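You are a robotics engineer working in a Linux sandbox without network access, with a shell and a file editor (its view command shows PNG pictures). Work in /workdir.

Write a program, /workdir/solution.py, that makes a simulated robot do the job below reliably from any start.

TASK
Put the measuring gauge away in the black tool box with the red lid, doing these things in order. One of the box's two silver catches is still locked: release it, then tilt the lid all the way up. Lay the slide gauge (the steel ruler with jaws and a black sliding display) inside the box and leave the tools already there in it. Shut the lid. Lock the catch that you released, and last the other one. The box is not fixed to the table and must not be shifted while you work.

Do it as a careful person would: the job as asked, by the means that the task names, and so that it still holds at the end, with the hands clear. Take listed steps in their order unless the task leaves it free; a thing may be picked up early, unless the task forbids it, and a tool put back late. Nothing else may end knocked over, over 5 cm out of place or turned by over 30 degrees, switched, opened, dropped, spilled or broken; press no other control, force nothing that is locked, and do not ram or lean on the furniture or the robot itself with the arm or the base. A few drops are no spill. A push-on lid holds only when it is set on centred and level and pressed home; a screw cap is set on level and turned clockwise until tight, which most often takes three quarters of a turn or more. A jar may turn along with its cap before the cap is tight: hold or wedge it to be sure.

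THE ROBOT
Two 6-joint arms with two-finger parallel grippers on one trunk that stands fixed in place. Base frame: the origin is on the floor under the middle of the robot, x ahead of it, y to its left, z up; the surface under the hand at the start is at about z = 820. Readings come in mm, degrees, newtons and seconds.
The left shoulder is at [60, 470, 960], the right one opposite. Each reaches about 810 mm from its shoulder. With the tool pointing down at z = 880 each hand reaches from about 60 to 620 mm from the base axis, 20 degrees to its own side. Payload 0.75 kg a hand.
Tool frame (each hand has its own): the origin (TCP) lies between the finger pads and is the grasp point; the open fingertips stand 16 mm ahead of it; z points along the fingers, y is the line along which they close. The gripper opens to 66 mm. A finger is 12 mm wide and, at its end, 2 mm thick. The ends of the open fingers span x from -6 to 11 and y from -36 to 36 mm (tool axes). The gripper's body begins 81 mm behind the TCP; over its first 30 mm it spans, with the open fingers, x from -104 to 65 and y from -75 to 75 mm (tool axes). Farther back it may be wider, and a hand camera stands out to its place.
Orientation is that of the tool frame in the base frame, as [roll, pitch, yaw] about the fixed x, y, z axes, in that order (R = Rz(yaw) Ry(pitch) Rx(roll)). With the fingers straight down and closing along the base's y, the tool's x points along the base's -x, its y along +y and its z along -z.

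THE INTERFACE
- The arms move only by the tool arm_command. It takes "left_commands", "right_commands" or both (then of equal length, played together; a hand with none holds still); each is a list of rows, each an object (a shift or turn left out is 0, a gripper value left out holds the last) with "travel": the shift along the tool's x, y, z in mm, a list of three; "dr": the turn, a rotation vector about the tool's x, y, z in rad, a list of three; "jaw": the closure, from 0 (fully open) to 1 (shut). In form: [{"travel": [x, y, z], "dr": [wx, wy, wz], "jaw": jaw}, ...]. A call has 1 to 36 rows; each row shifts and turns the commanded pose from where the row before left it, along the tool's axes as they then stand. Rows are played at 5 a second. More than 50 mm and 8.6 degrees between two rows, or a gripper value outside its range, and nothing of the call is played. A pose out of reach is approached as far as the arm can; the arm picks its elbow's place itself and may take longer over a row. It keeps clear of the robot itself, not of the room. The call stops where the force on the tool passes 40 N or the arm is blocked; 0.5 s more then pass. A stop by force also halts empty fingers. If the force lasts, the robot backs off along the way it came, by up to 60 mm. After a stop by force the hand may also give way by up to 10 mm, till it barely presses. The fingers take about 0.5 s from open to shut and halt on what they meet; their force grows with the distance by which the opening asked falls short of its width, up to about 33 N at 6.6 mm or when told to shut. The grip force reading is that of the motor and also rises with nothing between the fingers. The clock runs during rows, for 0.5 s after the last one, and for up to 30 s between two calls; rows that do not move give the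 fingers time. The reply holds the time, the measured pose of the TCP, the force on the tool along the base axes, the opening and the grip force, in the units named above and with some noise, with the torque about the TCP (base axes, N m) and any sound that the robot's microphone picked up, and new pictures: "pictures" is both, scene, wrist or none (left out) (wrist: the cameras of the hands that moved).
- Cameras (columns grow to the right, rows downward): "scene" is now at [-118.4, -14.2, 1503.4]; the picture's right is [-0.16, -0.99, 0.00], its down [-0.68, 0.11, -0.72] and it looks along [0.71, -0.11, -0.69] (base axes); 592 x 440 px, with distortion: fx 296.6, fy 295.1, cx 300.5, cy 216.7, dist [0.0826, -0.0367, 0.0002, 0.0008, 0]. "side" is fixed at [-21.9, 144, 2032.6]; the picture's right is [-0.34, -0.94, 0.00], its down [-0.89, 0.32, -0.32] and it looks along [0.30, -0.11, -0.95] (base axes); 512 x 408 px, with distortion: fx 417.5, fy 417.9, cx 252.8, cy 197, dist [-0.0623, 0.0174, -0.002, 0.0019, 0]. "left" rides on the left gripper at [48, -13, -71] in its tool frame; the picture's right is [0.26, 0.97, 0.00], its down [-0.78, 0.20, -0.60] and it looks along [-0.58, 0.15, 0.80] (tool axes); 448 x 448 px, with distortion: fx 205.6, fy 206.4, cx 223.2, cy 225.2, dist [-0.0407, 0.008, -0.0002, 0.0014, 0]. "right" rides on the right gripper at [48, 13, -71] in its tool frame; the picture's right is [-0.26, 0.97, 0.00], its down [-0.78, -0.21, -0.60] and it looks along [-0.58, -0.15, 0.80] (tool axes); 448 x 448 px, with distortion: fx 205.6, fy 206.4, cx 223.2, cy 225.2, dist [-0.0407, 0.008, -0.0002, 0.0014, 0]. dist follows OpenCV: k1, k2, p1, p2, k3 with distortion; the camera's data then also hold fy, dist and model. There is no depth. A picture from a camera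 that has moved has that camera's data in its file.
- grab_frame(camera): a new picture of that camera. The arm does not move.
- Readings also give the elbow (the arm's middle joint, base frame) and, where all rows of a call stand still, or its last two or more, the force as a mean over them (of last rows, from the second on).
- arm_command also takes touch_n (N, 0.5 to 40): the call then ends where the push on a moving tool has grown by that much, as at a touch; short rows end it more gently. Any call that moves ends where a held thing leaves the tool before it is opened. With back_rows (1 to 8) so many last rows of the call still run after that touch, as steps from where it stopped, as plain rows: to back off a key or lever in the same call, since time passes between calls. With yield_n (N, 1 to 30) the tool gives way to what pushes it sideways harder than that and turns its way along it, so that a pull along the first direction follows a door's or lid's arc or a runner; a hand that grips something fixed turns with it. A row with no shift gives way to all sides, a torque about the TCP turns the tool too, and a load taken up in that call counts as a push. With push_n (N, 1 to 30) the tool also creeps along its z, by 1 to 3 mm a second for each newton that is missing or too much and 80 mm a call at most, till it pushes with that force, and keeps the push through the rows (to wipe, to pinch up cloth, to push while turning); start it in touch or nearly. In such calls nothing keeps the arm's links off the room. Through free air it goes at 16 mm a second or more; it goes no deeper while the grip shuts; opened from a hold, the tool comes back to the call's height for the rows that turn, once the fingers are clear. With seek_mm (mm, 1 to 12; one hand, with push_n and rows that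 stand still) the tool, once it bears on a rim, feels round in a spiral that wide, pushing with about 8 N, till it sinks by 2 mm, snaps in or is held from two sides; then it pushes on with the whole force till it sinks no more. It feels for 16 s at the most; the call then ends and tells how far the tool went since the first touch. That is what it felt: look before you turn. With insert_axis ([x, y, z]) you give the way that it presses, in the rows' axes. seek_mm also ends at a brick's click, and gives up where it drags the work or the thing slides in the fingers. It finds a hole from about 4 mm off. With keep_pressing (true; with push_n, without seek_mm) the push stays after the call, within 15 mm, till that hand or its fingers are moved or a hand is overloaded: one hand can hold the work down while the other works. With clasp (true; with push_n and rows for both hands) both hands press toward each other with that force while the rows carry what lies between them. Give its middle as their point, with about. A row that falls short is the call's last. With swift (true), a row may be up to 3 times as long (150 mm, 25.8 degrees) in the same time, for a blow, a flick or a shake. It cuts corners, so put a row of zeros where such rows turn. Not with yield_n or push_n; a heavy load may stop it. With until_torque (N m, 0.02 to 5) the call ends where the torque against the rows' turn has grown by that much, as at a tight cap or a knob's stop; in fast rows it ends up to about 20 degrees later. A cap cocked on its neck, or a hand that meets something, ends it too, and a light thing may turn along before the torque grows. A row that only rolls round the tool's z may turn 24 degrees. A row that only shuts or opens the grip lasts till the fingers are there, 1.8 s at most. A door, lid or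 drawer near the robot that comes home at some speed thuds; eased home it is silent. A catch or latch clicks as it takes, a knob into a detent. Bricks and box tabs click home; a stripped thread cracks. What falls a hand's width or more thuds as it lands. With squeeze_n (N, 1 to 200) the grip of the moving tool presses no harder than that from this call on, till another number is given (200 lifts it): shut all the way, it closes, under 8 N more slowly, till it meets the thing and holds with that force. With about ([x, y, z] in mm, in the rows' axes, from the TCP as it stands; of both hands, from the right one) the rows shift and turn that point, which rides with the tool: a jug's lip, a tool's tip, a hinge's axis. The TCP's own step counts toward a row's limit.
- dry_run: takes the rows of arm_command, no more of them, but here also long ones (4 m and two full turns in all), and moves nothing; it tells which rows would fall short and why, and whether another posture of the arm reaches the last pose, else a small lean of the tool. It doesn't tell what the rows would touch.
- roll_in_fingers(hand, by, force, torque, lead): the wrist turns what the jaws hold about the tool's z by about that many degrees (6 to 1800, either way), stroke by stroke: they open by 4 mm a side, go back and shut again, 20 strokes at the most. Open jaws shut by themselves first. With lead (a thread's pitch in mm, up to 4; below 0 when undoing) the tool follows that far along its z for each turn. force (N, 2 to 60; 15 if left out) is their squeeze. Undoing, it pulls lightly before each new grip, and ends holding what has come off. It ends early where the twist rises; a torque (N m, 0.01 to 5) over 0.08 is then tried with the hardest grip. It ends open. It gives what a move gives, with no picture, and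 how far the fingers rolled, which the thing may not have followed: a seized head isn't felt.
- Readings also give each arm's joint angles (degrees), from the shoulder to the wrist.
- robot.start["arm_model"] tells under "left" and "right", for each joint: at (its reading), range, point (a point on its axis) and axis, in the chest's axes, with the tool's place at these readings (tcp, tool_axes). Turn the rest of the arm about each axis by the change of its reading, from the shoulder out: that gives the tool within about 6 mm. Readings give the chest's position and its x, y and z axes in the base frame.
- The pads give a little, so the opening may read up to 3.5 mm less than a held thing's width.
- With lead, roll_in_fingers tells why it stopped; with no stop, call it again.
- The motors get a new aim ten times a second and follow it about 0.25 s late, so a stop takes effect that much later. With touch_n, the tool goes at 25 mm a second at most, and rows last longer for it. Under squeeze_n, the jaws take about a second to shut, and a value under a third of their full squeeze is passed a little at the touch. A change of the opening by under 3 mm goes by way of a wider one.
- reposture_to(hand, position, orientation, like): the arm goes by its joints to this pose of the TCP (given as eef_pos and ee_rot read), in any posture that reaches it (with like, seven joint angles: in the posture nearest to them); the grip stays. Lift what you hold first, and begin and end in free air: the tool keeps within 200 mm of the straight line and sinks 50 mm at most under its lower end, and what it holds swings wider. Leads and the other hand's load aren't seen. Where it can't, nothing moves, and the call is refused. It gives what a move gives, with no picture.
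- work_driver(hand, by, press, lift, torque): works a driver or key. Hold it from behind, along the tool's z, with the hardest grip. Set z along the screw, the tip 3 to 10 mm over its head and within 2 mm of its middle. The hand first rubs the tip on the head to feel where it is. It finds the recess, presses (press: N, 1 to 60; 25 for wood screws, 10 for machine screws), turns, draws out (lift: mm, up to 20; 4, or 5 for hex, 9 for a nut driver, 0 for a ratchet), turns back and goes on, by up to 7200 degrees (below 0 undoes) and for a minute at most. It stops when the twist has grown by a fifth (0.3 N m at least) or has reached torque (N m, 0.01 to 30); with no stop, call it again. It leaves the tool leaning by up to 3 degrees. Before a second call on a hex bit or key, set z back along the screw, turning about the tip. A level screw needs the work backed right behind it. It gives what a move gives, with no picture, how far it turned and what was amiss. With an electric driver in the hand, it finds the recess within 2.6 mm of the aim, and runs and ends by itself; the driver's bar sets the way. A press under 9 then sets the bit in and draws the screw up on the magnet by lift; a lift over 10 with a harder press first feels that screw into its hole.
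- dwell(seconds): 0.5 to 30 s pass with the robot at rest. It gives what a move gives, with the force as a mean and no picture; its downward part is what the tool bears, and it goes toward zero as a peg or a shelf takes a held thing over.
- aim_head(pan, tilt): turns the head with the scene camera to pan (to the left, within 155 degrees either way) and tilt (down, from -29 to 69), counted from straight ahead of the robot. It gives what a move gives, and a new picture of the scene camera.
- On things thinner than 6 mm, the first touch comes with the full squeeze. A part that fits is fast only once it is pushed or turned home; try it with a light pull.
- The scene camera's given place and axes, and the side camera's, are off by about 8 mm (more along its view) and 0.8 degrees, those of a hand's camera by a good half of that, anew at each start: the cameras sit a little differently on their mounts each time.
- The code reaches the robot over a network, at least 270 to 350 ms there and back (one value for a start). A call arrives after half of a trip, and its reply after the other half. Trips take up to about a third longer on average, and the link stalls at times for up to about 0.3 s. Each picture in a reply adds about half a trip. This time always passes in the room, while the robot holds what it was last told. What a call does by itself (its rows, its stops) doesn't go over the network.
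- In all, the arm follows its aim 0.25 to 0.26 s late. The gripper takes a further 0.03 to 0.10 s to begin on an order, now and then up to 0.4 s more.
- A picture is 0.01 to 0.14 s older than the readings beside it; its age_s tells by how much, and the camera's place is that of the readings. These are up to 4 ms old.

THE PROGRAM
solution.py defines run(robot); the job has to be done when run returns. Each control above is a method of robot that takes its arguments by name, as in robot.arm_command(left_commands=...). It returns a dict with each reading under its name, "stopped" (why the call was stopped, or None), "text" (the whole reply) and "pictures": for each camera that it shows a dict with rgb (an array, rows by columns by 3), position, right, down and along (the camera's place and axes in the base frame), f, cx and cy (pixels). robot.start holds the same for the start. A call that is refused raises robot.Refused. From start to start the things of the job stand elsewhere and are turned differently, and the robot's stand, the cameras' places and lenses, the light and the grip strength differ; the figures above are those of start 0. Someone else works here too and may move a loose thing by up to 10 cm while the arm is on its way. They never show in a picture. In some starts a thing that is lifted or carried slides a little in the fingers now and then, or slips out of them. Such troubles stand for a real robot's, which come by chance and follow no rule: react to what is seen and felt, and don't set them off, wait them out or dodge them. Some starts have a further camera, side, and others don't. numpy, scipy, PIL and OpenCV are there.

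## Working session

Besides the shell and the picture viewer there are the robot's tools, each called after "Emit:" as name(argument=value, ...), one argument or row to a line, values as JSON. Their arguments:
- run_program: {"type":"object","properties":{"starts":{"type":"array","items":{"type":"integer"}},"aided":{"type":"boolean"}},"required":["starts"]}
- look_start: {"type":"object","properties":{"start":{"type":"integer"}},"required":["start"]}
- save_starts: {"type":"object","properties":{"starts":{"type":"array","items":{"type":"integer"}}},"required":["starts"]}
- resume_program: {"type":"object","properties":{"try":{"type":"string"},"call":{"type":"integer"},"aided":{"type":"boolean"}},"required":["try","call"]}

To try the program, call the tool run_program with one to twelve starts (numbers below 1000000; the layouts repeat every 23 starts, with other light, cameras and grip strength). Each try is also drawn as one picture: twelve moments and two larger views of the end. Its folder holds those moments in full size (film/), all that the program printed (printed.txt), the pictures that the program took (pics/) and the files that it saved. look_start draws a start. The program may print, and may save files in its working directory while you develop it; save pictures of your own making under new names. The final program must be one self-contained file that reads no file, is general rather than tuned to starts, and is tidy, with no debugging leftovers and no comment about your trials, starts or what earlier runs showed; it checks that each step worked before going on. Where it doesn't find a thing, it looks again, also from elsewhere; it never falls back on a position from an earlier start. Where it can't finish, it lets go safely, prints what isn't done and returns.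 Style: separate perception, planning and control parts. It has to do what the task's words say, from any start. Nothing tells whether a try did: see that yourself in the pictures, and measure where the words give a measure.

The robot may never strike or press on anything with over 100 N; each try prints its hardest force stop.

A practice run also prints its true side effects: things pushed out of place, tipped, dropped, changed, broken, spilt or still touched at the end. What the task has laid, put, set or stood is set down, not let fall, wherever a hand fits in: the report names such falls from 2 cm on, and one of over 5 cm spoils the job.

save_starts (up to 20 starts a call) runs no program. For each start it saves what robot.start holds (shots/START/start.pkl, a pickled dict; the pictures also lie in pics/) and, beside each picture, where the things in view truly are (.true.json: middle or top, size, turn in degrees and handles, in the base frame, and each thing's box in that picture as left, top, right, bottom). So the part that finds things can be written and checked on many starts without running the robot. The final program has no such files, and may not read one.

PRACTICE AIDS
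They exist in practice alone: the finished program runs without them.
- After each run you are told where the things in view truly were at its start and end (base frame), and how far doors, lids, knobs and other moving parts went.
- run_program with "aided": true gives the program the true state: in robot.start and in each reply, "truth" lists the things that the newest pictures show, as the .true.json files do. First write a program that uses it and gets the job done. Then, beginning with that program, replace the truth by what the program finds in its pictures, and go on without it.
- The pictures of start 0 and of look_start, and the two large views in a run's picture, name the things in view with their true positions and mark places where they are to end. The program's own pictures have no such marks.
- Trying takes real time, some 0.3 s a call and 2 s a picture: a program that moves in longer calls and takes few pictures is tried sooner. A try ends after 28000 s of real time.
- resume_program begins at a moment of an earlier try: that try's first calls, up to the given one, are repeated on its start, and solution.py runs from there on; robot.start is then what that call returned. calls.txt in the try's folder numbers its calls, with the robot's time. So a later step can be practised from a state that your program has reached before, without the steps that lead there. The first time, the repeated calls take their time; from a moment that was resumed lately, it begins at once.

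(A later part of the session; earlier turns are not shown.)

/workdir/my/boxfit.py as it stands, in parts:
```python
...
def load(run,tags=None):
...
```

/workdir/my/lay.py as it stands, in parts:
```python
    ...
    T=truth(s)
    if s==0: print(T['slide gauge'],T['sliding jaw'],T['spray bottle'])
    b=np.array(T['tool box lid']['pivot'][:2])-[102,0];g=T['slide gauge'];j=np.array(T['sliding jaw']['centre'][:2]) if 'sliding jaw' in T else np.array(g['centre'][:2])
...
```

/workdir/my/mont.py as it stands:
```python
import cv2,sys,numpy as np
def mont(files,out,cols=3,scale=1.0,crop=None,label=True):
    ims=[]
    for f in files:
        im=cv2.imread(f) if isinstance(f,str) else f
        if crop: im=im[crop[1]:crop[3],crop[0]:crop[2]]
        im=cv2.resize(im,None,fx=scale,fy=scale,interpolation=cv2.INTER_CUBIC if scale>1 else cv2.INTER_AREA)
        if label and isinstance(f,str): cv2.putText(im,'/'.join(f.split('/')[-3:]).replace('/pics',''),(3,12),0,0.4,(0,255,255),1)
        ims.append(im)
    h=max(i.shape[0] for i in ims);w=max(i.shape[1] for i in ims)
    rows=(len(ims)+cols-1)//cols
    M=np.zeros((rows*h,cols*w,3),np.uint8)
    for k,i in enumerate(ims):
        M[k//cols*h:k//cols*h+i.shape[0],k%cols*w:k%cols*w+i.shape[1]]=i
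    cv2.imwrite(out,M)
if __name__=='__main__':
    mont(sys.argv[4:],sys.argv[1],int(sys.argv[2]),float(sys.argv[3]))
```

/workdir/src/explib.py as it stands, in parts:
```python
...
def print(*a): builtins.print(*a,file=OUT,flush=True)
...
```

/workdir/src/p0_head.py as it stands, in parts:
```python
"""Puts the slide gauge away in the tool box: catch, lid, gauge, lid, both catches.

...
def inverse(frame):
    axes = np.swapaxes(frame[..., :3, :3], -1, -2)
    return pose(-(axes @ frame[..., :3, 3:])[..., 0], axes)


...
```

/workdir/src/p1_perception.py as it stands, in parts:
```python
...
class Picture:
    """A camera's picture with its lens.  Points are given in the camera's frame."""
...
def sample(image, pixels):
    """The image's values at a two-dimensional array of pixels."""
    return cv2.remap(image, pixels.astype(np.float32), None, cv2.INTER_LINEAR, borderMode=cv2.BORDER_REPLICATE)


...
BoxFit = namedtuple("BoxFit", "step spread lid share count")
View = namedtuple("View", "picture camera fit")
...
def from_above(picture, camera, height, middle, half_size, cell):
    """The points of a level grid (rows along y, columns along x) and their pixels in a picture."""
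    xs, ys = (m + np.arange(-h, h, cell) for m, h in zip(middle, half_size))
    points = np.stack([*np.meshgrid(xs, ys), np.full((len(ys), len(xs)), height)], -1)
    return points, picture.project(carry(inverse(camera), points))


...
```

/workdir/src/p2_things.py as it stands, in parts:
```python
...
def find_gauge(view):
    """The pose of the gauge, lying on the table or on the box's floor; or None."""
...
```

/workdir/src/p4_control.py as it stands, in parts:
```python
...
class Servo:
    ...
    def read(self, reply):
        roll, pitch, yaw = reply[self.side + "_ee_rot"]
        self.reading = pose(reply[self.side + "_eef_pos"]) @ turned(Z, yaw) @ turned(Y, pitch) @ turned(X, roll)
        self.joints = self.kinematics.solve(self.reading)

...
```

```bash
cd /workdir; for s in 0 2; do echo == $s; sed -n '/stow_gauge/,$p' runs/011_start$s/out.txt; done
```

```text
== 0
54 stow_gauge>look_with_head>head_view VIEW h fit 0.77 439 lid 105.0 jump [-3.4,0.1,0.2] box [389.5,18.3] -0.4
    find_bottle [220.9,-497.3]
55 stow_gauge>overlook>travel l [-9,73,203] e [1.1,3.4,-2.4] F [-11,14,-6] l70.0 r70.0 t105.0 288,130 288,-90 G306,-325,826 y-143.0 t0
56 stow_gauge>overlook>look VIEW l fit 0.68 123 lid 105.0 jump [-0.6,-2.2,1.1] box [389.0,19.2] -0.4
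57 search_gauge>views_of_table>look VIEW l fit 0.70 126 lid 105.0 jump [0.1,-0.6,0.0] box [388.9,19.5] -0.4
    find_gauge None
58 views_of_table>look_with_head>head_view VIEW h fit 0.82 388 lid 105.0 jump [-0.9,-0.9,-0.1] box [389.1,19.4] -0.4
    find_gauge [-67.5,-362.6,0.0] -146.5
    plan_carriage right point [3.4,0.0,-9.4] x [9.4,-0.0,3.4] place [5.0,30.0,4.0] 84.0
59 stow_gauge>pick>park l [-94,448,323] e [1.0,-0.2,2.3] F [10,-1,7] l70.0 r70.0 t105.0 288,130 288,-90 G306,-325,826 y-143.0 t0
60 stow_gauge>pick>travel r [-5,-321,76] e [1.5,1.1,2.0] F [3,1,6] l70.0 r70.0 t105.0 288,130 288,-90 G306,-325,826 y-143.0 t0
61 stow_gauge>pick>look VIEW r fit 1.00 30 lid 105.0 jump [0.0,0.0,0.0] box [389.1,19.4] -0.4
    find_gauge [-72.4,-356.0,0.0] -142.5
62 stow_gauge>pick>move r [-29,-324,29] e [1.7,0.1,1.9] F [4,1,6] l70.0 r70.0 t105.0 288,130 288,-90 G306,-325,826 y-143.0 t0
63 stow_gauge>pick>look VIEW r fit 1.00 18 lid 105.0 jump [0.0,0.0,0.0] box [389.1,19.4] -0.4
    find_gauge [-71.7,-356.2,0.0] -143.0
64 stow_gauge>pick>move r [-30,-324,8] e [-0.5,0.1,0.9] F [2,1,7] l70.0 r70.0 t105.0 288,130 288,-90 G306,-325,826 y-143.0 t0
65 stow_gauge>pick>look VIEW r fit 1.00 13 lid 105.0 jump [0.0,0.0,0.0] box [389.1,19.4] -0.4
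    find_gauge [-71.8,-355.8,0.0] -143.5
66 stow_gauge>pick>move r [-30,-325,2] e [-0.5,-0.5,2.9] F [-2,-2,12] l70.0 r70.0 t105.0 288,130 288,-90 G306,-325,826 y-143.0 t0
67 grip (1.0,) 31.0 33.2 [-31.0,-323.3,1.7] l70.0 r70.0 t105.0 288,130 288,-90 G304,-322,826 y-142.0 t0
68 stow_gauge>pick>move r [-33,-325,13] e [-3.4,-0.7,-5.1] F [-2,-1,-11] l70.0 r70.0 t105.0 288,130 288,-90 G302,-324,838 y-142.0 t1
69 stow_gauge>pick>look VIEW r fit 0.00 0 lid 105.0 jump [0.0,0.0,0.0] box [389.1,19.4] -0.4
70 stow_gauge>pick>move r [-14,-311,71] e [-1.1,1.1,-3.6] F [-1,0,-11] l70.0 r70.0 t105.0 288,130 288,-90 G321,-310,895 y-142.0 t1
71 stow_gauge>lay>travel r [-4,-62,164] e [0.4,-1.6,-1.6] F [2,1,5] l70.0 r70.0 t105.0 288,130 288,-90 G410,12,986 y85.0 t1
72 stow_gauge>lay>look VIEW r fit 0.70 57 lid 105.0 jump [-1.5,-0.0,2.3] box [389.2,19.7] -0.4
73 stow_gauge>lay>move r [0,-24,45] e [0.6,-1.8,0.2] F [-11,-15,-1] l70.0 r70.0 t105.0 288,130 288,-90 G417,48,866 y84.0 t1
74 stow_gauge>lay>look VIEW r fit 0.00 0 lid 105.0 jump [0.0,0.0,0.0] box [389.2,19.7] -0.4
75 stow_gauge>lay>move r [-2,-25,13] e [-1.9,-1.9,-3.8] F [2,4,5] l70.0 r70.0 t105.0 288,130 288,-90 G414,48,834 y85.0 t1
76 stow_gauge>lay>move r [0,-21,9] e [0.9,1.8,7.7] F [4,4,13] l70.0 r70.0 t105.0 288,130 288,-90 G417,52,830 y84.0 t0
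77 grip (0.3,) 45.8 0.2 [3.6,-21.3,8.7] l70.0 r70.0 t105.0 288,130 288,-90 G417,52,830 y84.0 t0
78 stow_gauge>lay>move r [0,-23,43] e [0.4,0.0,-2.0] F [0,-2,-10] l70.0 r70.0 t105.0 288,130 288,-90 G417,52,830 y84.0 t0
79 stow_gauge>lay>move r [-5,-60,167] e [-0.6,-0.2,2.0] F [-1,0,-8] l70.0 r70.0 t105.0 288,130 288,-90 G417,52,830 y84.0 t0
80 grip (0.0,) 65.9 0.0 [-4.5,-61.0,168.2] l70.0 r70.0 t105.0 288,130 288,-90 G417,52,830 y84.0 t0
81 search_gauge>views_of_table>look VIEW r fit 0.79 71 lid 105.0 jump [-0.6,0.2,1.0] box [389.3,19.6] -0.4
    find_gauge [4.2,33.6,4.0] 84.0
cpu 12.86
== 2
54 stow_gauge>look_with_head>head_view VIEW h fit 0.78 494 lid 106.5 jump [-7.5,-3.4,-0.6] box [507.2,33.6] 0.0
    find_bottle [151.2,-554.7]
55 stow_gauge>overlook>travel l [-9,79,202] e [1.0,-1.4,-3.0] F [-21,15,-9] l70.0 r70.0 t105.0 408,140 408,-80 G345,-483,826 y-120.0 t0
56 stow_gauge>overlook>look VIEW l fit 0.63 131 lid 106.5 jump [0.8,-0.7,0.0] box [506.4,34.2] 0.1
57 search_gauge>views_of_table>look VIEW l fit 0.63 133 lid 106.5 jump [0.3,0.4,0.1] box [506.3,34.0] 0.2
    find_gauge [-51.7,-471.0,0.0] 3.5
    plan_carriage right point [3.4,0.0,-9.4] x [-9.4,0.0,-3.4] place [0.0,10.0,4.0] 84.0
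58 stow_gauge>pick>park l [-211,441,325] e [0.1,-1.3,1.4] F [12,-1,10] l70.0 r70.0 t105.0 408,140 408,-80 G345,-483,826 y-120.0 t0
59 stow_gauge>pick>travel r [-125,-476,77] e [0.1,-0.2,2.7] F [1,-1,7] l70.0 r70.0 t105.0 408,140 408,-80 G345,-483,826 y-120.0 t0
60 stow_gauge>pick>look VIEW r fit 0.00 0 lid 106.5 jump [0.0,0.0,0.0] box [506.3,34.0] 0.2
    find_gauge [-142.4,-520.3,0.0] -119.0
61 stow_gauge>pick>move r [-125,-476,75] e [0.1,-0.1,0.1] F [1,-1,8] l70.0 r70.0 t105.0 408,140 408,-80 G345,-483,826 y-120.0 t0
62 search_gauge>views_of_table>look VIEW r fit 0.00 0 lid 106.5 jump [0.0,0.0,0.0] box [506.3,34.0] 0.2
    find_gauge [-139.0,-522.6,0.0] -121.5
    plan_carriage right point [5.0,0.0,-8.7] x [-8.7,0.0,-5.0] place [0.0,10.0,4.0] 90.0
63 stow_gauge>pick>travel r [-96,-452,70] e [-0.1,-0.1,-1.0] F [-15,-6,-1] l70.0 r70.0 t105.0 408,140 408,-80 G345,-483,826 y-120.0 t0
64 stow_gauge>pick>look VIEW r fit 0.00 0 lid 106.5 jump [0.0,0.0,0.0] box [506.3,34.0] 0.2
    find_gauge [-151.4,-536.4,0.0] -122.0
65 stow_gauge>pick>move r [-124,-492,25] e [-1.0,-0.2,-2.5] F [15,4,-5] l70.0 r70.0 t105.0 408,140 408,-80 G345,-483,826 y-120.0 t0
66 stow_gauge>pick>look VIEW r fit 0.00 0 lid 106.5 jump [0.0,0.0,0.0] box [506.3,34.0] 0.2
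    find_gauge [-153.7,-538.5,0.0] -121.0
67 stow_gauge>pick>move r [-125,-493,9] e [1.0,-0.4,0.7] F [3,1,5] l70.0 r70.0 t105.0 408,140 408,-80 G345,-483,826 y-120.0 t0
68 stow_gauge>pick>look VIEW r fit 0.00 0 lid 106.5 jump [0.0,0.0,0.0] box [506.3,34.0] 0.2
    find_gauge [-150.8,-530.9,0.0] -121.0
69 stow_gauge>pick>move r [-125,-494,4] e [1.5,-0.5,4.6] F [4,2,17] l70.0 r70.0 t105.0 408,140 408,-80 G345,-483,826 y-120.0 t0
70 grip (1.0,) 32.4 24.1 [-126.4,-491.9,4.3] l70.0 r70.0 t105.0 408,140 408,-80 G347,-489,826 y-114.0 t0
71 stow_gauge>pick>move r [-127,-491,17] e [-0.2,2.4,-2.0] F [-1,0,-12] l70.0 r70.0 t105.0 408,140 408,-80 G346,-487,837 y-116.0 t1
72 stow_gauge>pick>look VIEW r fit 0.00 0 lid 106.5 jump [0.0,0.0,0.0] box [506.3,34.0] 0.2
73 stow_gauge>pick>move r [-112,-469,70] e [-0.8,-1.7,-1.0] F [0,-1,-11] l70.0 r70.0 t105.0 408,140 408,-80 G360,-465,890 y-117.0 t2
75 stow_gauge>lay>travel r [1,-99,152] e [0.8,-0.8,-6.2] F [-22,-14,-6] l70.0 r70.0 t105.0 408,140 408,-80 G526,-26,972 y94.0 t3
76 stow_gauge>lay>look VIEW r fit 0.60 52 lid 106.5 jump [-2.6,0.6,0.2] box [506.7,34.5] 0.2
77 stow_gauge>lay>move r [3,-44,45] e [2.6,-1.1,-0.9] F [-22,-20,-1] l70.0 r70.0 t105.0 408,140 408,-80 G530,29,865 y94.0 t3
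78 stow_gauge>lay>look VIEW r fit 0.68 13 lid 106.5 jump [0.0,0.0,0.0] box [506.7,34.5] 0.2
79 stow_gauge>lay>move r [1,-43,21] e [1.3,0.4,3.3] F [8,4,9] l70.0 r70.0 t105.0 408,140 408,-80 G529,30,839 y93.0 t5
80 stow_gauge>lay>move r [2,-36,20] e [2.4,7.2,18.6] F [10,7,16] l70.0 r70.0 t105.0 408,140 408,-80 G530,31,840 y93.0 t5
81 grip (0.3,) 46.4 0.0 [0.6,-38.1,8.2] l70.0 r70.0 t105.0 408,140 408,-80 G531,32,840 y93.0 t5
82 stow_gauge>lay>move r [1,-47,35] e [0.4,-4.2,-11.2] F [-1,-1,-9] l70.0 r70.0 t105.0 408,140 408,-80 G531,32,840 y93.0 t5
83 stow_gauge>lay>move r [-2,-96,159] e [-2.1,2.4,0.7] F [7,6,-5] l70.0 r70.0 t105.0 408,140 408,-80 G531,32,840 y93.0 t5
84 grip (0.0,) 65.5 0.1 [-2.3,-96.3,160.1] l70.0 r70.0 t105.0 408,140 408,-80 G531,32,840 y93.0 t5
85 search_gauge>views_of_table>look VIEW r fit 0.68 130 lid 106.5 jump [0.8,0.4,0.0] box [506.2,33.9] 0.1
    find_gauge [1.1,20.1,4.0] 94.0
cpu 22.88
```

```bash
cd /workdir && ls runs/011_start2/pics | tail -20; python3 my/mont.py my/a.png 4 0.8 $(ls runs/011_start2/pics/*.png | tail -12)
```

```text
077_left.json
077_left.png
082_right.json
082_right.png
084_right.json
084_right.png
087_right.json
087_right.png
089_right.json
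089_right.png
091_right.json
091_right.png
096_right.json
096_right.png
101_right.json
101_right.png
103_right.json
103_right.png
112_right.json
112_right.png
```

View /workdir/my/a.png

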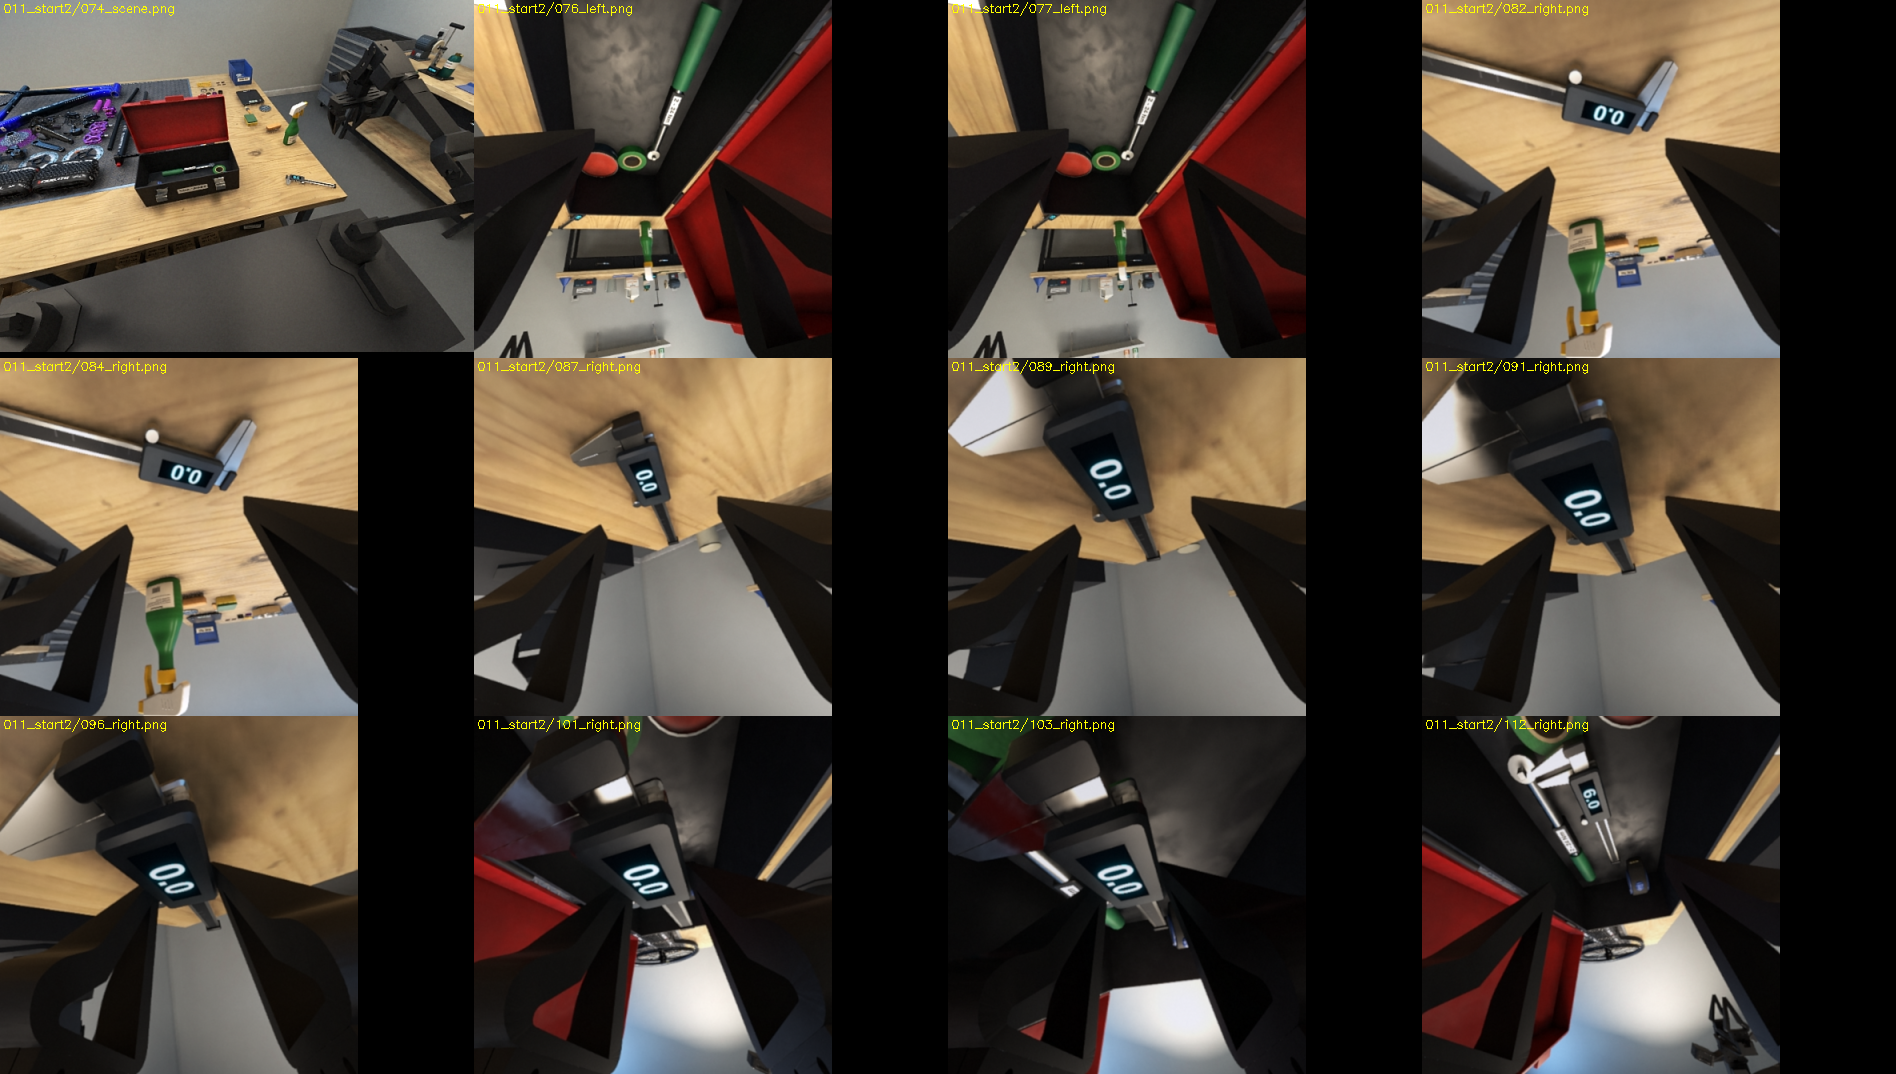

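```bash
cd /workdir && cat > my/lib.py <<'E'
import pickle,sys,time,glob
sys.path.insert(0,'my')
from mont import mont
exec(''.join(open(f'src/{f}.py').read() for f in('p0_head','p1_perception','p2_things','p3_planning','p4_control','p5_job')))
def views(run):
    out=[]
    for e in pickle.load(open(f'runs/{run}/log.pkl','rb')):
        if e['kind']=='view':
            P=Picture(e['pic']);P.hidden=np.unpackbits(e['hidden'])[:P.hidden.size].reshape(P.hidden.shape).copy()
            e['view']=View(P,e['camera'],BoxFit(*e['fit']));e['T']={t['name']:t for t in e['truth'] or []};e['run']=run;out.append(e)
    return out
def bgr(P,s=1,gamma=.7):
    return cv2.resize((255*(P.rgb[...,::-1]/255.)**gamma).astype(np.uint8),None,fx=s,fy=s,interpolation=cv2.INTER_CUBIC)
def dots(im,px,s,c=(0,255,0),r=1):
    for q in px.reshape(-1,2): cv2.circle(im,tuple(np.round((q+.5)*s-.5).astype(int)),r,c,-1)
    return im
E
cat > my/g2.py <<'E'
exec(open('my/lib.py').read())
ims=[]
for run,ns in (('011_start0',(61,65)),('011_start5',(63,67)),('011_start2',(60,68))):
    for e in views(run):
        if e['n'] in ns: ims.append(bgr(e['view'].picture,1.5,.6)[:450])
mont(ims,'my/a.png',2)
E
sed -n '/stow_gauge/,$p' runs/011_start5/out.txt | cut -c1-170; python3 my/g2.py
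```

```text
55 stow_gauge>look_with_head>head_view VIEW h fit 0.79 446 lid 105.1 jump [-2.4,-0.7,0.7] box [369.2,71.1] 0.0
    find_bottle [293.5,-498.2]
56 stow_gauge>overlook>travel l [-10,69,203] e [0.1,-1.1,-1.7] F [-11,12,-5] l70.0 r70.0 t105.0 267,180 267,-40 G534,-281,826 y14.0 t0
57 stow_gauge>overlook>look VIEW l fit 0.71 130 lid 105.1 jump [-1.7,1.3,2.8] box [369.7,71.0] -0.0
58 search_gauge>views_of_table>look VIEW l fit 0.71 130 lid 105.1 jump [0.2,0.8,0.2] box [369.8,70.7] 0.0
    find_gauge None
59 views_of_table>look_with_head>head_view VIEW h fit 0.82 388 lid 105.1 jump [-0.5,-1.3,0.1] box [370.0,70.8] -0.0
    find_gauge [164.7,-333.9,0.0] 12.5
    plan_carriage right point [3.4,0.0,-9.4] x [9.4,-0.0,3.4] place [5.0,30.0,4.0] 84.0
60 stow_gauge>pick>park l [-76,396,326] e [-0.3,-0.5,2.7] F [11,-1,9] l70.0 r70.0 t105.0 267,180 267,-40 G534,-281,826 y14.0 t0
62 stow_gauge>pick>travel r [93,-353,73] e [-0.6,-3.1,-1.8] F [3,1,7] l70.0 r70.0 t105.0 267,180 267,-40 G534,-281,826 y14.0 t0
63 stow_gauge>pick>look VIEW r fit 0.87 13 lid 105.1 jump [0.0,0.0,0.0] box [370.0,70.8] -0.0
    find_gauge [159.0,-330.0,0.0] 13.0
64 stow_gauge>pick>move r [111,-342,30] e [3.4,-0.0,3.2] F [-9,-4,2] l70.0 r70.0 t105.0 267,180 267,-40 G534,-281,826 y14.0 t0
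65 stow_gauge>pick>look VIEW r fit 0.00 0 lid 105.1 jump [0.0,0.0,0.0] box [370.0,70.8] -0.0
    find_gauge [156.0,-328.9,0.0] 12.5
66 stow_gauge>pick>move r [101,-341,7] e [-3.0,-0.7,-0.6] F [4,1,6] l70.0 r70.0 t105.0 267,180 267,-40 G534,-281,826 y14.0 t0
67 stow_gauge>pick>look VIEW r fit 0.00 0 lid 105.1 jump [0.0,0.0,0.0] box [370.0,70.8] -0.0
    find_gauge [154.4,-329.4,0.0] 13.0
68 stow_gauge>pick>move r [103,-340,3] e [-1.6,0.4,3.4] F [-4,-3,14] l70.0 r70.0 t105.0 267,180 267,-40 G534,-281,826 y14.0 t0
69 grip (1.0,) 31.1 32.7 [104.2,-340.3,2.4] l70.0 r70.0 t105.0 267,180 267,-40 G533,-278,826 y11.0 t0
70 stow_gauge>pick>move r [102,-341,13] e [-2.1,-0.4,-5.2] F [-2,-2,-12] l70.0 r70.0 t105.0 267,180 267,-40 G532,-278,836 y12.0 t1
71 stow_gauge>pick>look VIEW r fit 0.00 0 lid 105.1 jump [0.0,0.0,0.0] box [370.0,70.8] -0.0
72 stow_gauge>pick>move r [83,-344,72] e [-1.2,0.8,-2.9] F [14,8,-3] l70.0 r70.0 t105.0 267,180 267,-40 G513,-281,895 y12.0 t1
74 stow_gauge>lay>travel r [-4,-60,162] e [0.6,0.4,-3.8] F [3,4,6] l70.0 r70.0 t105.0 267,180 267,-40 G391,66,984 y83.0 t1
75 stow_gauge>lay>look VIEW r fit 0.80 59 lid 105.1 jump [1.9,-2.2,-2.1] box [369.8,70.7] 0.0
76 stow_gauge>lay>move r [3,-21,45] e [3.3,1.3,-0.7] F [-9,-14,0] l70.0 r70.0 t105.0 267,180 267,-40 G396,106,871 y83.0 t1
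77 stow_gauge>lay>look VIEW r fit 0.00 0 lid 105.1 jump [0.0,0.0,0.0] box [369.8,70.7] 0.0
78 stow_gauge>lay>move r [-1,-23,16] e [-0.3,-0.6,-0.9] F [4,5,5] l70.0 r70.0 t105.0 267,180 267,-40 G393,104,842 y83.0 t0
79 stow_gauge>lay>move r [-1,-23,5] e [-0.6,0.0,3.7] F [-1,-1,6] l70.0 r70.0 t105.0 267,180 267,-40 G392,105,830 y83.0 t0
80 grip (0.3,) 46.2 0.0 [-0.5,-22.9,4.9] l70.0 r70.0 t105.0 267,180 267,-40 G392,105,830 y83.0 t0
81 stow_gauge>lay>move r [-1,-22,39] e [-0.4,0.3,-6.1] F [-2,-4,-9] l70.0 r70.0 t105.0 267,180 267,-40 G392,105,830 y83.0 t0
82 stow_gauge>lay>move r [-4,-60,166] e [0.3,0.1,0.5] F [1,1,-7] l70.0 r70.0 t105.0 267,180 267,-40 G392,105,830 y83.0 t0
83 grip (0.0,) 65.9 0.0 [-2.6,-58.7,171.6] l70.0 r70.0 t105.0 267,180 267,-40 G392,105,830 y83.0 t0
84 search_gauge>views_of_table>look VIEW r fit 0.49 44 lid 105.1 jump [0.0,0.0,0.0] box [369.8,70.7] 0.0
    find_gauge [4.5,34.4,4.0] 83.5
cpu 14.39
```

View /workdir/my/a.png

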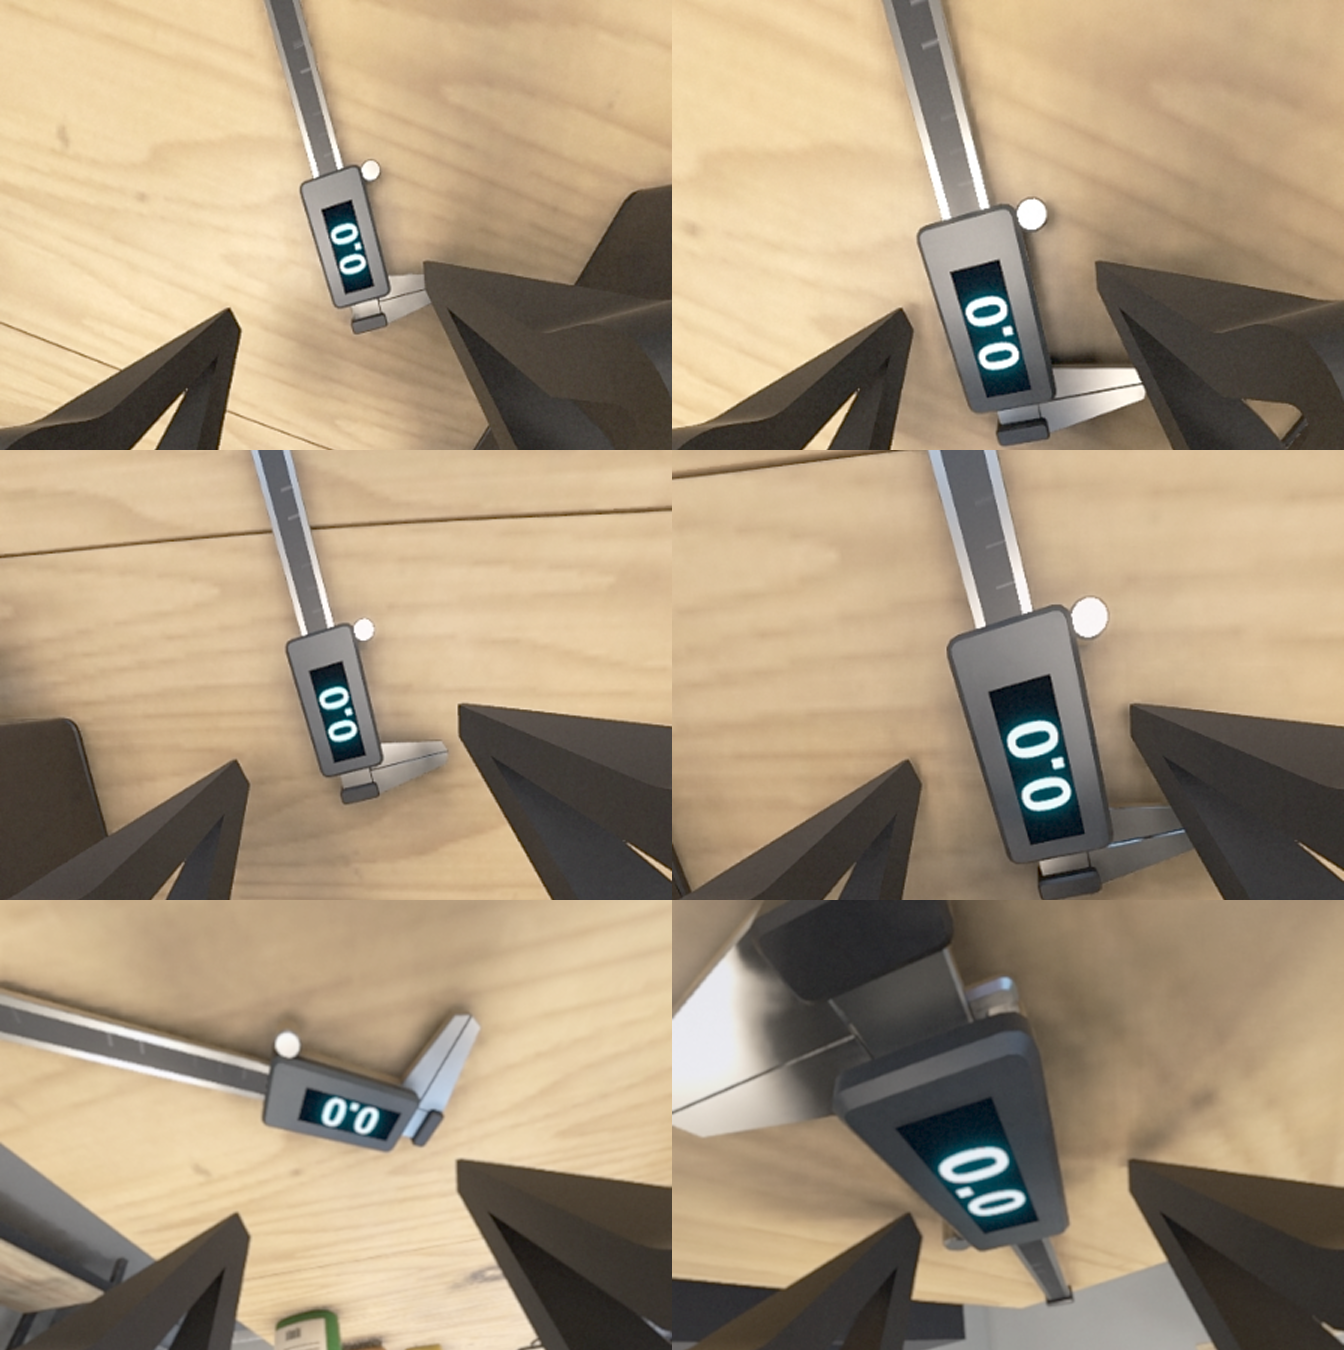

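```bash
cd /workdir && cat > my/g2.py <<'E'
exec(open('my/lib.py').read())
ims=[]
for run,ns in (('011_start0',(65,)),('011_start5',(67,71)),('011_start2',(60,))):
    for e in views(run):
        if e['n'] in ns:
            v=e['view']
            if e['n']==71: continue
            G=find_gauge(v)
            for z in (12,):
                cam=inverse(G)@v.camera
                pts,px=from_above(v.picture,cam,z,(-40,-12),(80,36),0.125)
                im=sample(v.picture.rgb,px);im=(255*(im[...,::-1]/255.)**.6).astype(np.uint8).copy()
                for x in range(-120,41,10):
                    c=int((x+120)*8);cv2.line(im,(c,0),(c,12),(0,0,255));cv2.putText(im,str(x),(c,24),0,.4,(0,0,255))
                    for y in range(-40,21,5): cv2.circle(im,(c,int((y+48)*8)),1,(0,0,255),-1)
                for y in range(-40,21,10): cv2.putText(im,str(y),(0,int((y+48)*8)),0,.4,(0,0,255))
                ims.append(im)
mont(ims[:2],'my/a.png',1)
print([ (k,v) for k,v in e['T'].items() if k in('slide gauge','sliding jaw','torque wrench','tool box')])
E
python3 my/g2.py
```

```text
[('slide gauge', {'name': 'slide gauge', 'centre': [531.0, 32.0, 840.0], 'size': [220.0, 58.0, 12.0], 'yaw': 93.0, 'tilt': 5, 'foot_top_z': [824.0, 856.0]}), ('tool box', {'name': 'tool box', 'centre': [509.0, 30.0, 882.0], 'size': [400.0, 214.0, 124.0], 'yaw': -90.0, 'tilt': 0, 'foot_top_z': [820.0, 944.0]}), ('sliding jaw', {'name': 'sliding jaw', 'centre': [516.0, -24.0, 847.0], 'handles': [[514.0, -13.0, 849.0]], 'moves': 'slides', 'axis': [-0.05, 0.99, -0.09], 'now': 6.0, 'shut_open': [0.0, 125.0]}), ('torque wrench', {'name': 'torque wrench', 'centre': [570.0, 38.0, 840.0], 'size': [244.0, 27.0, 32.0], 'yaw': -89.0, 'tilt': 0, 'foot_top_z': [824.0, 856.0]})]
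```

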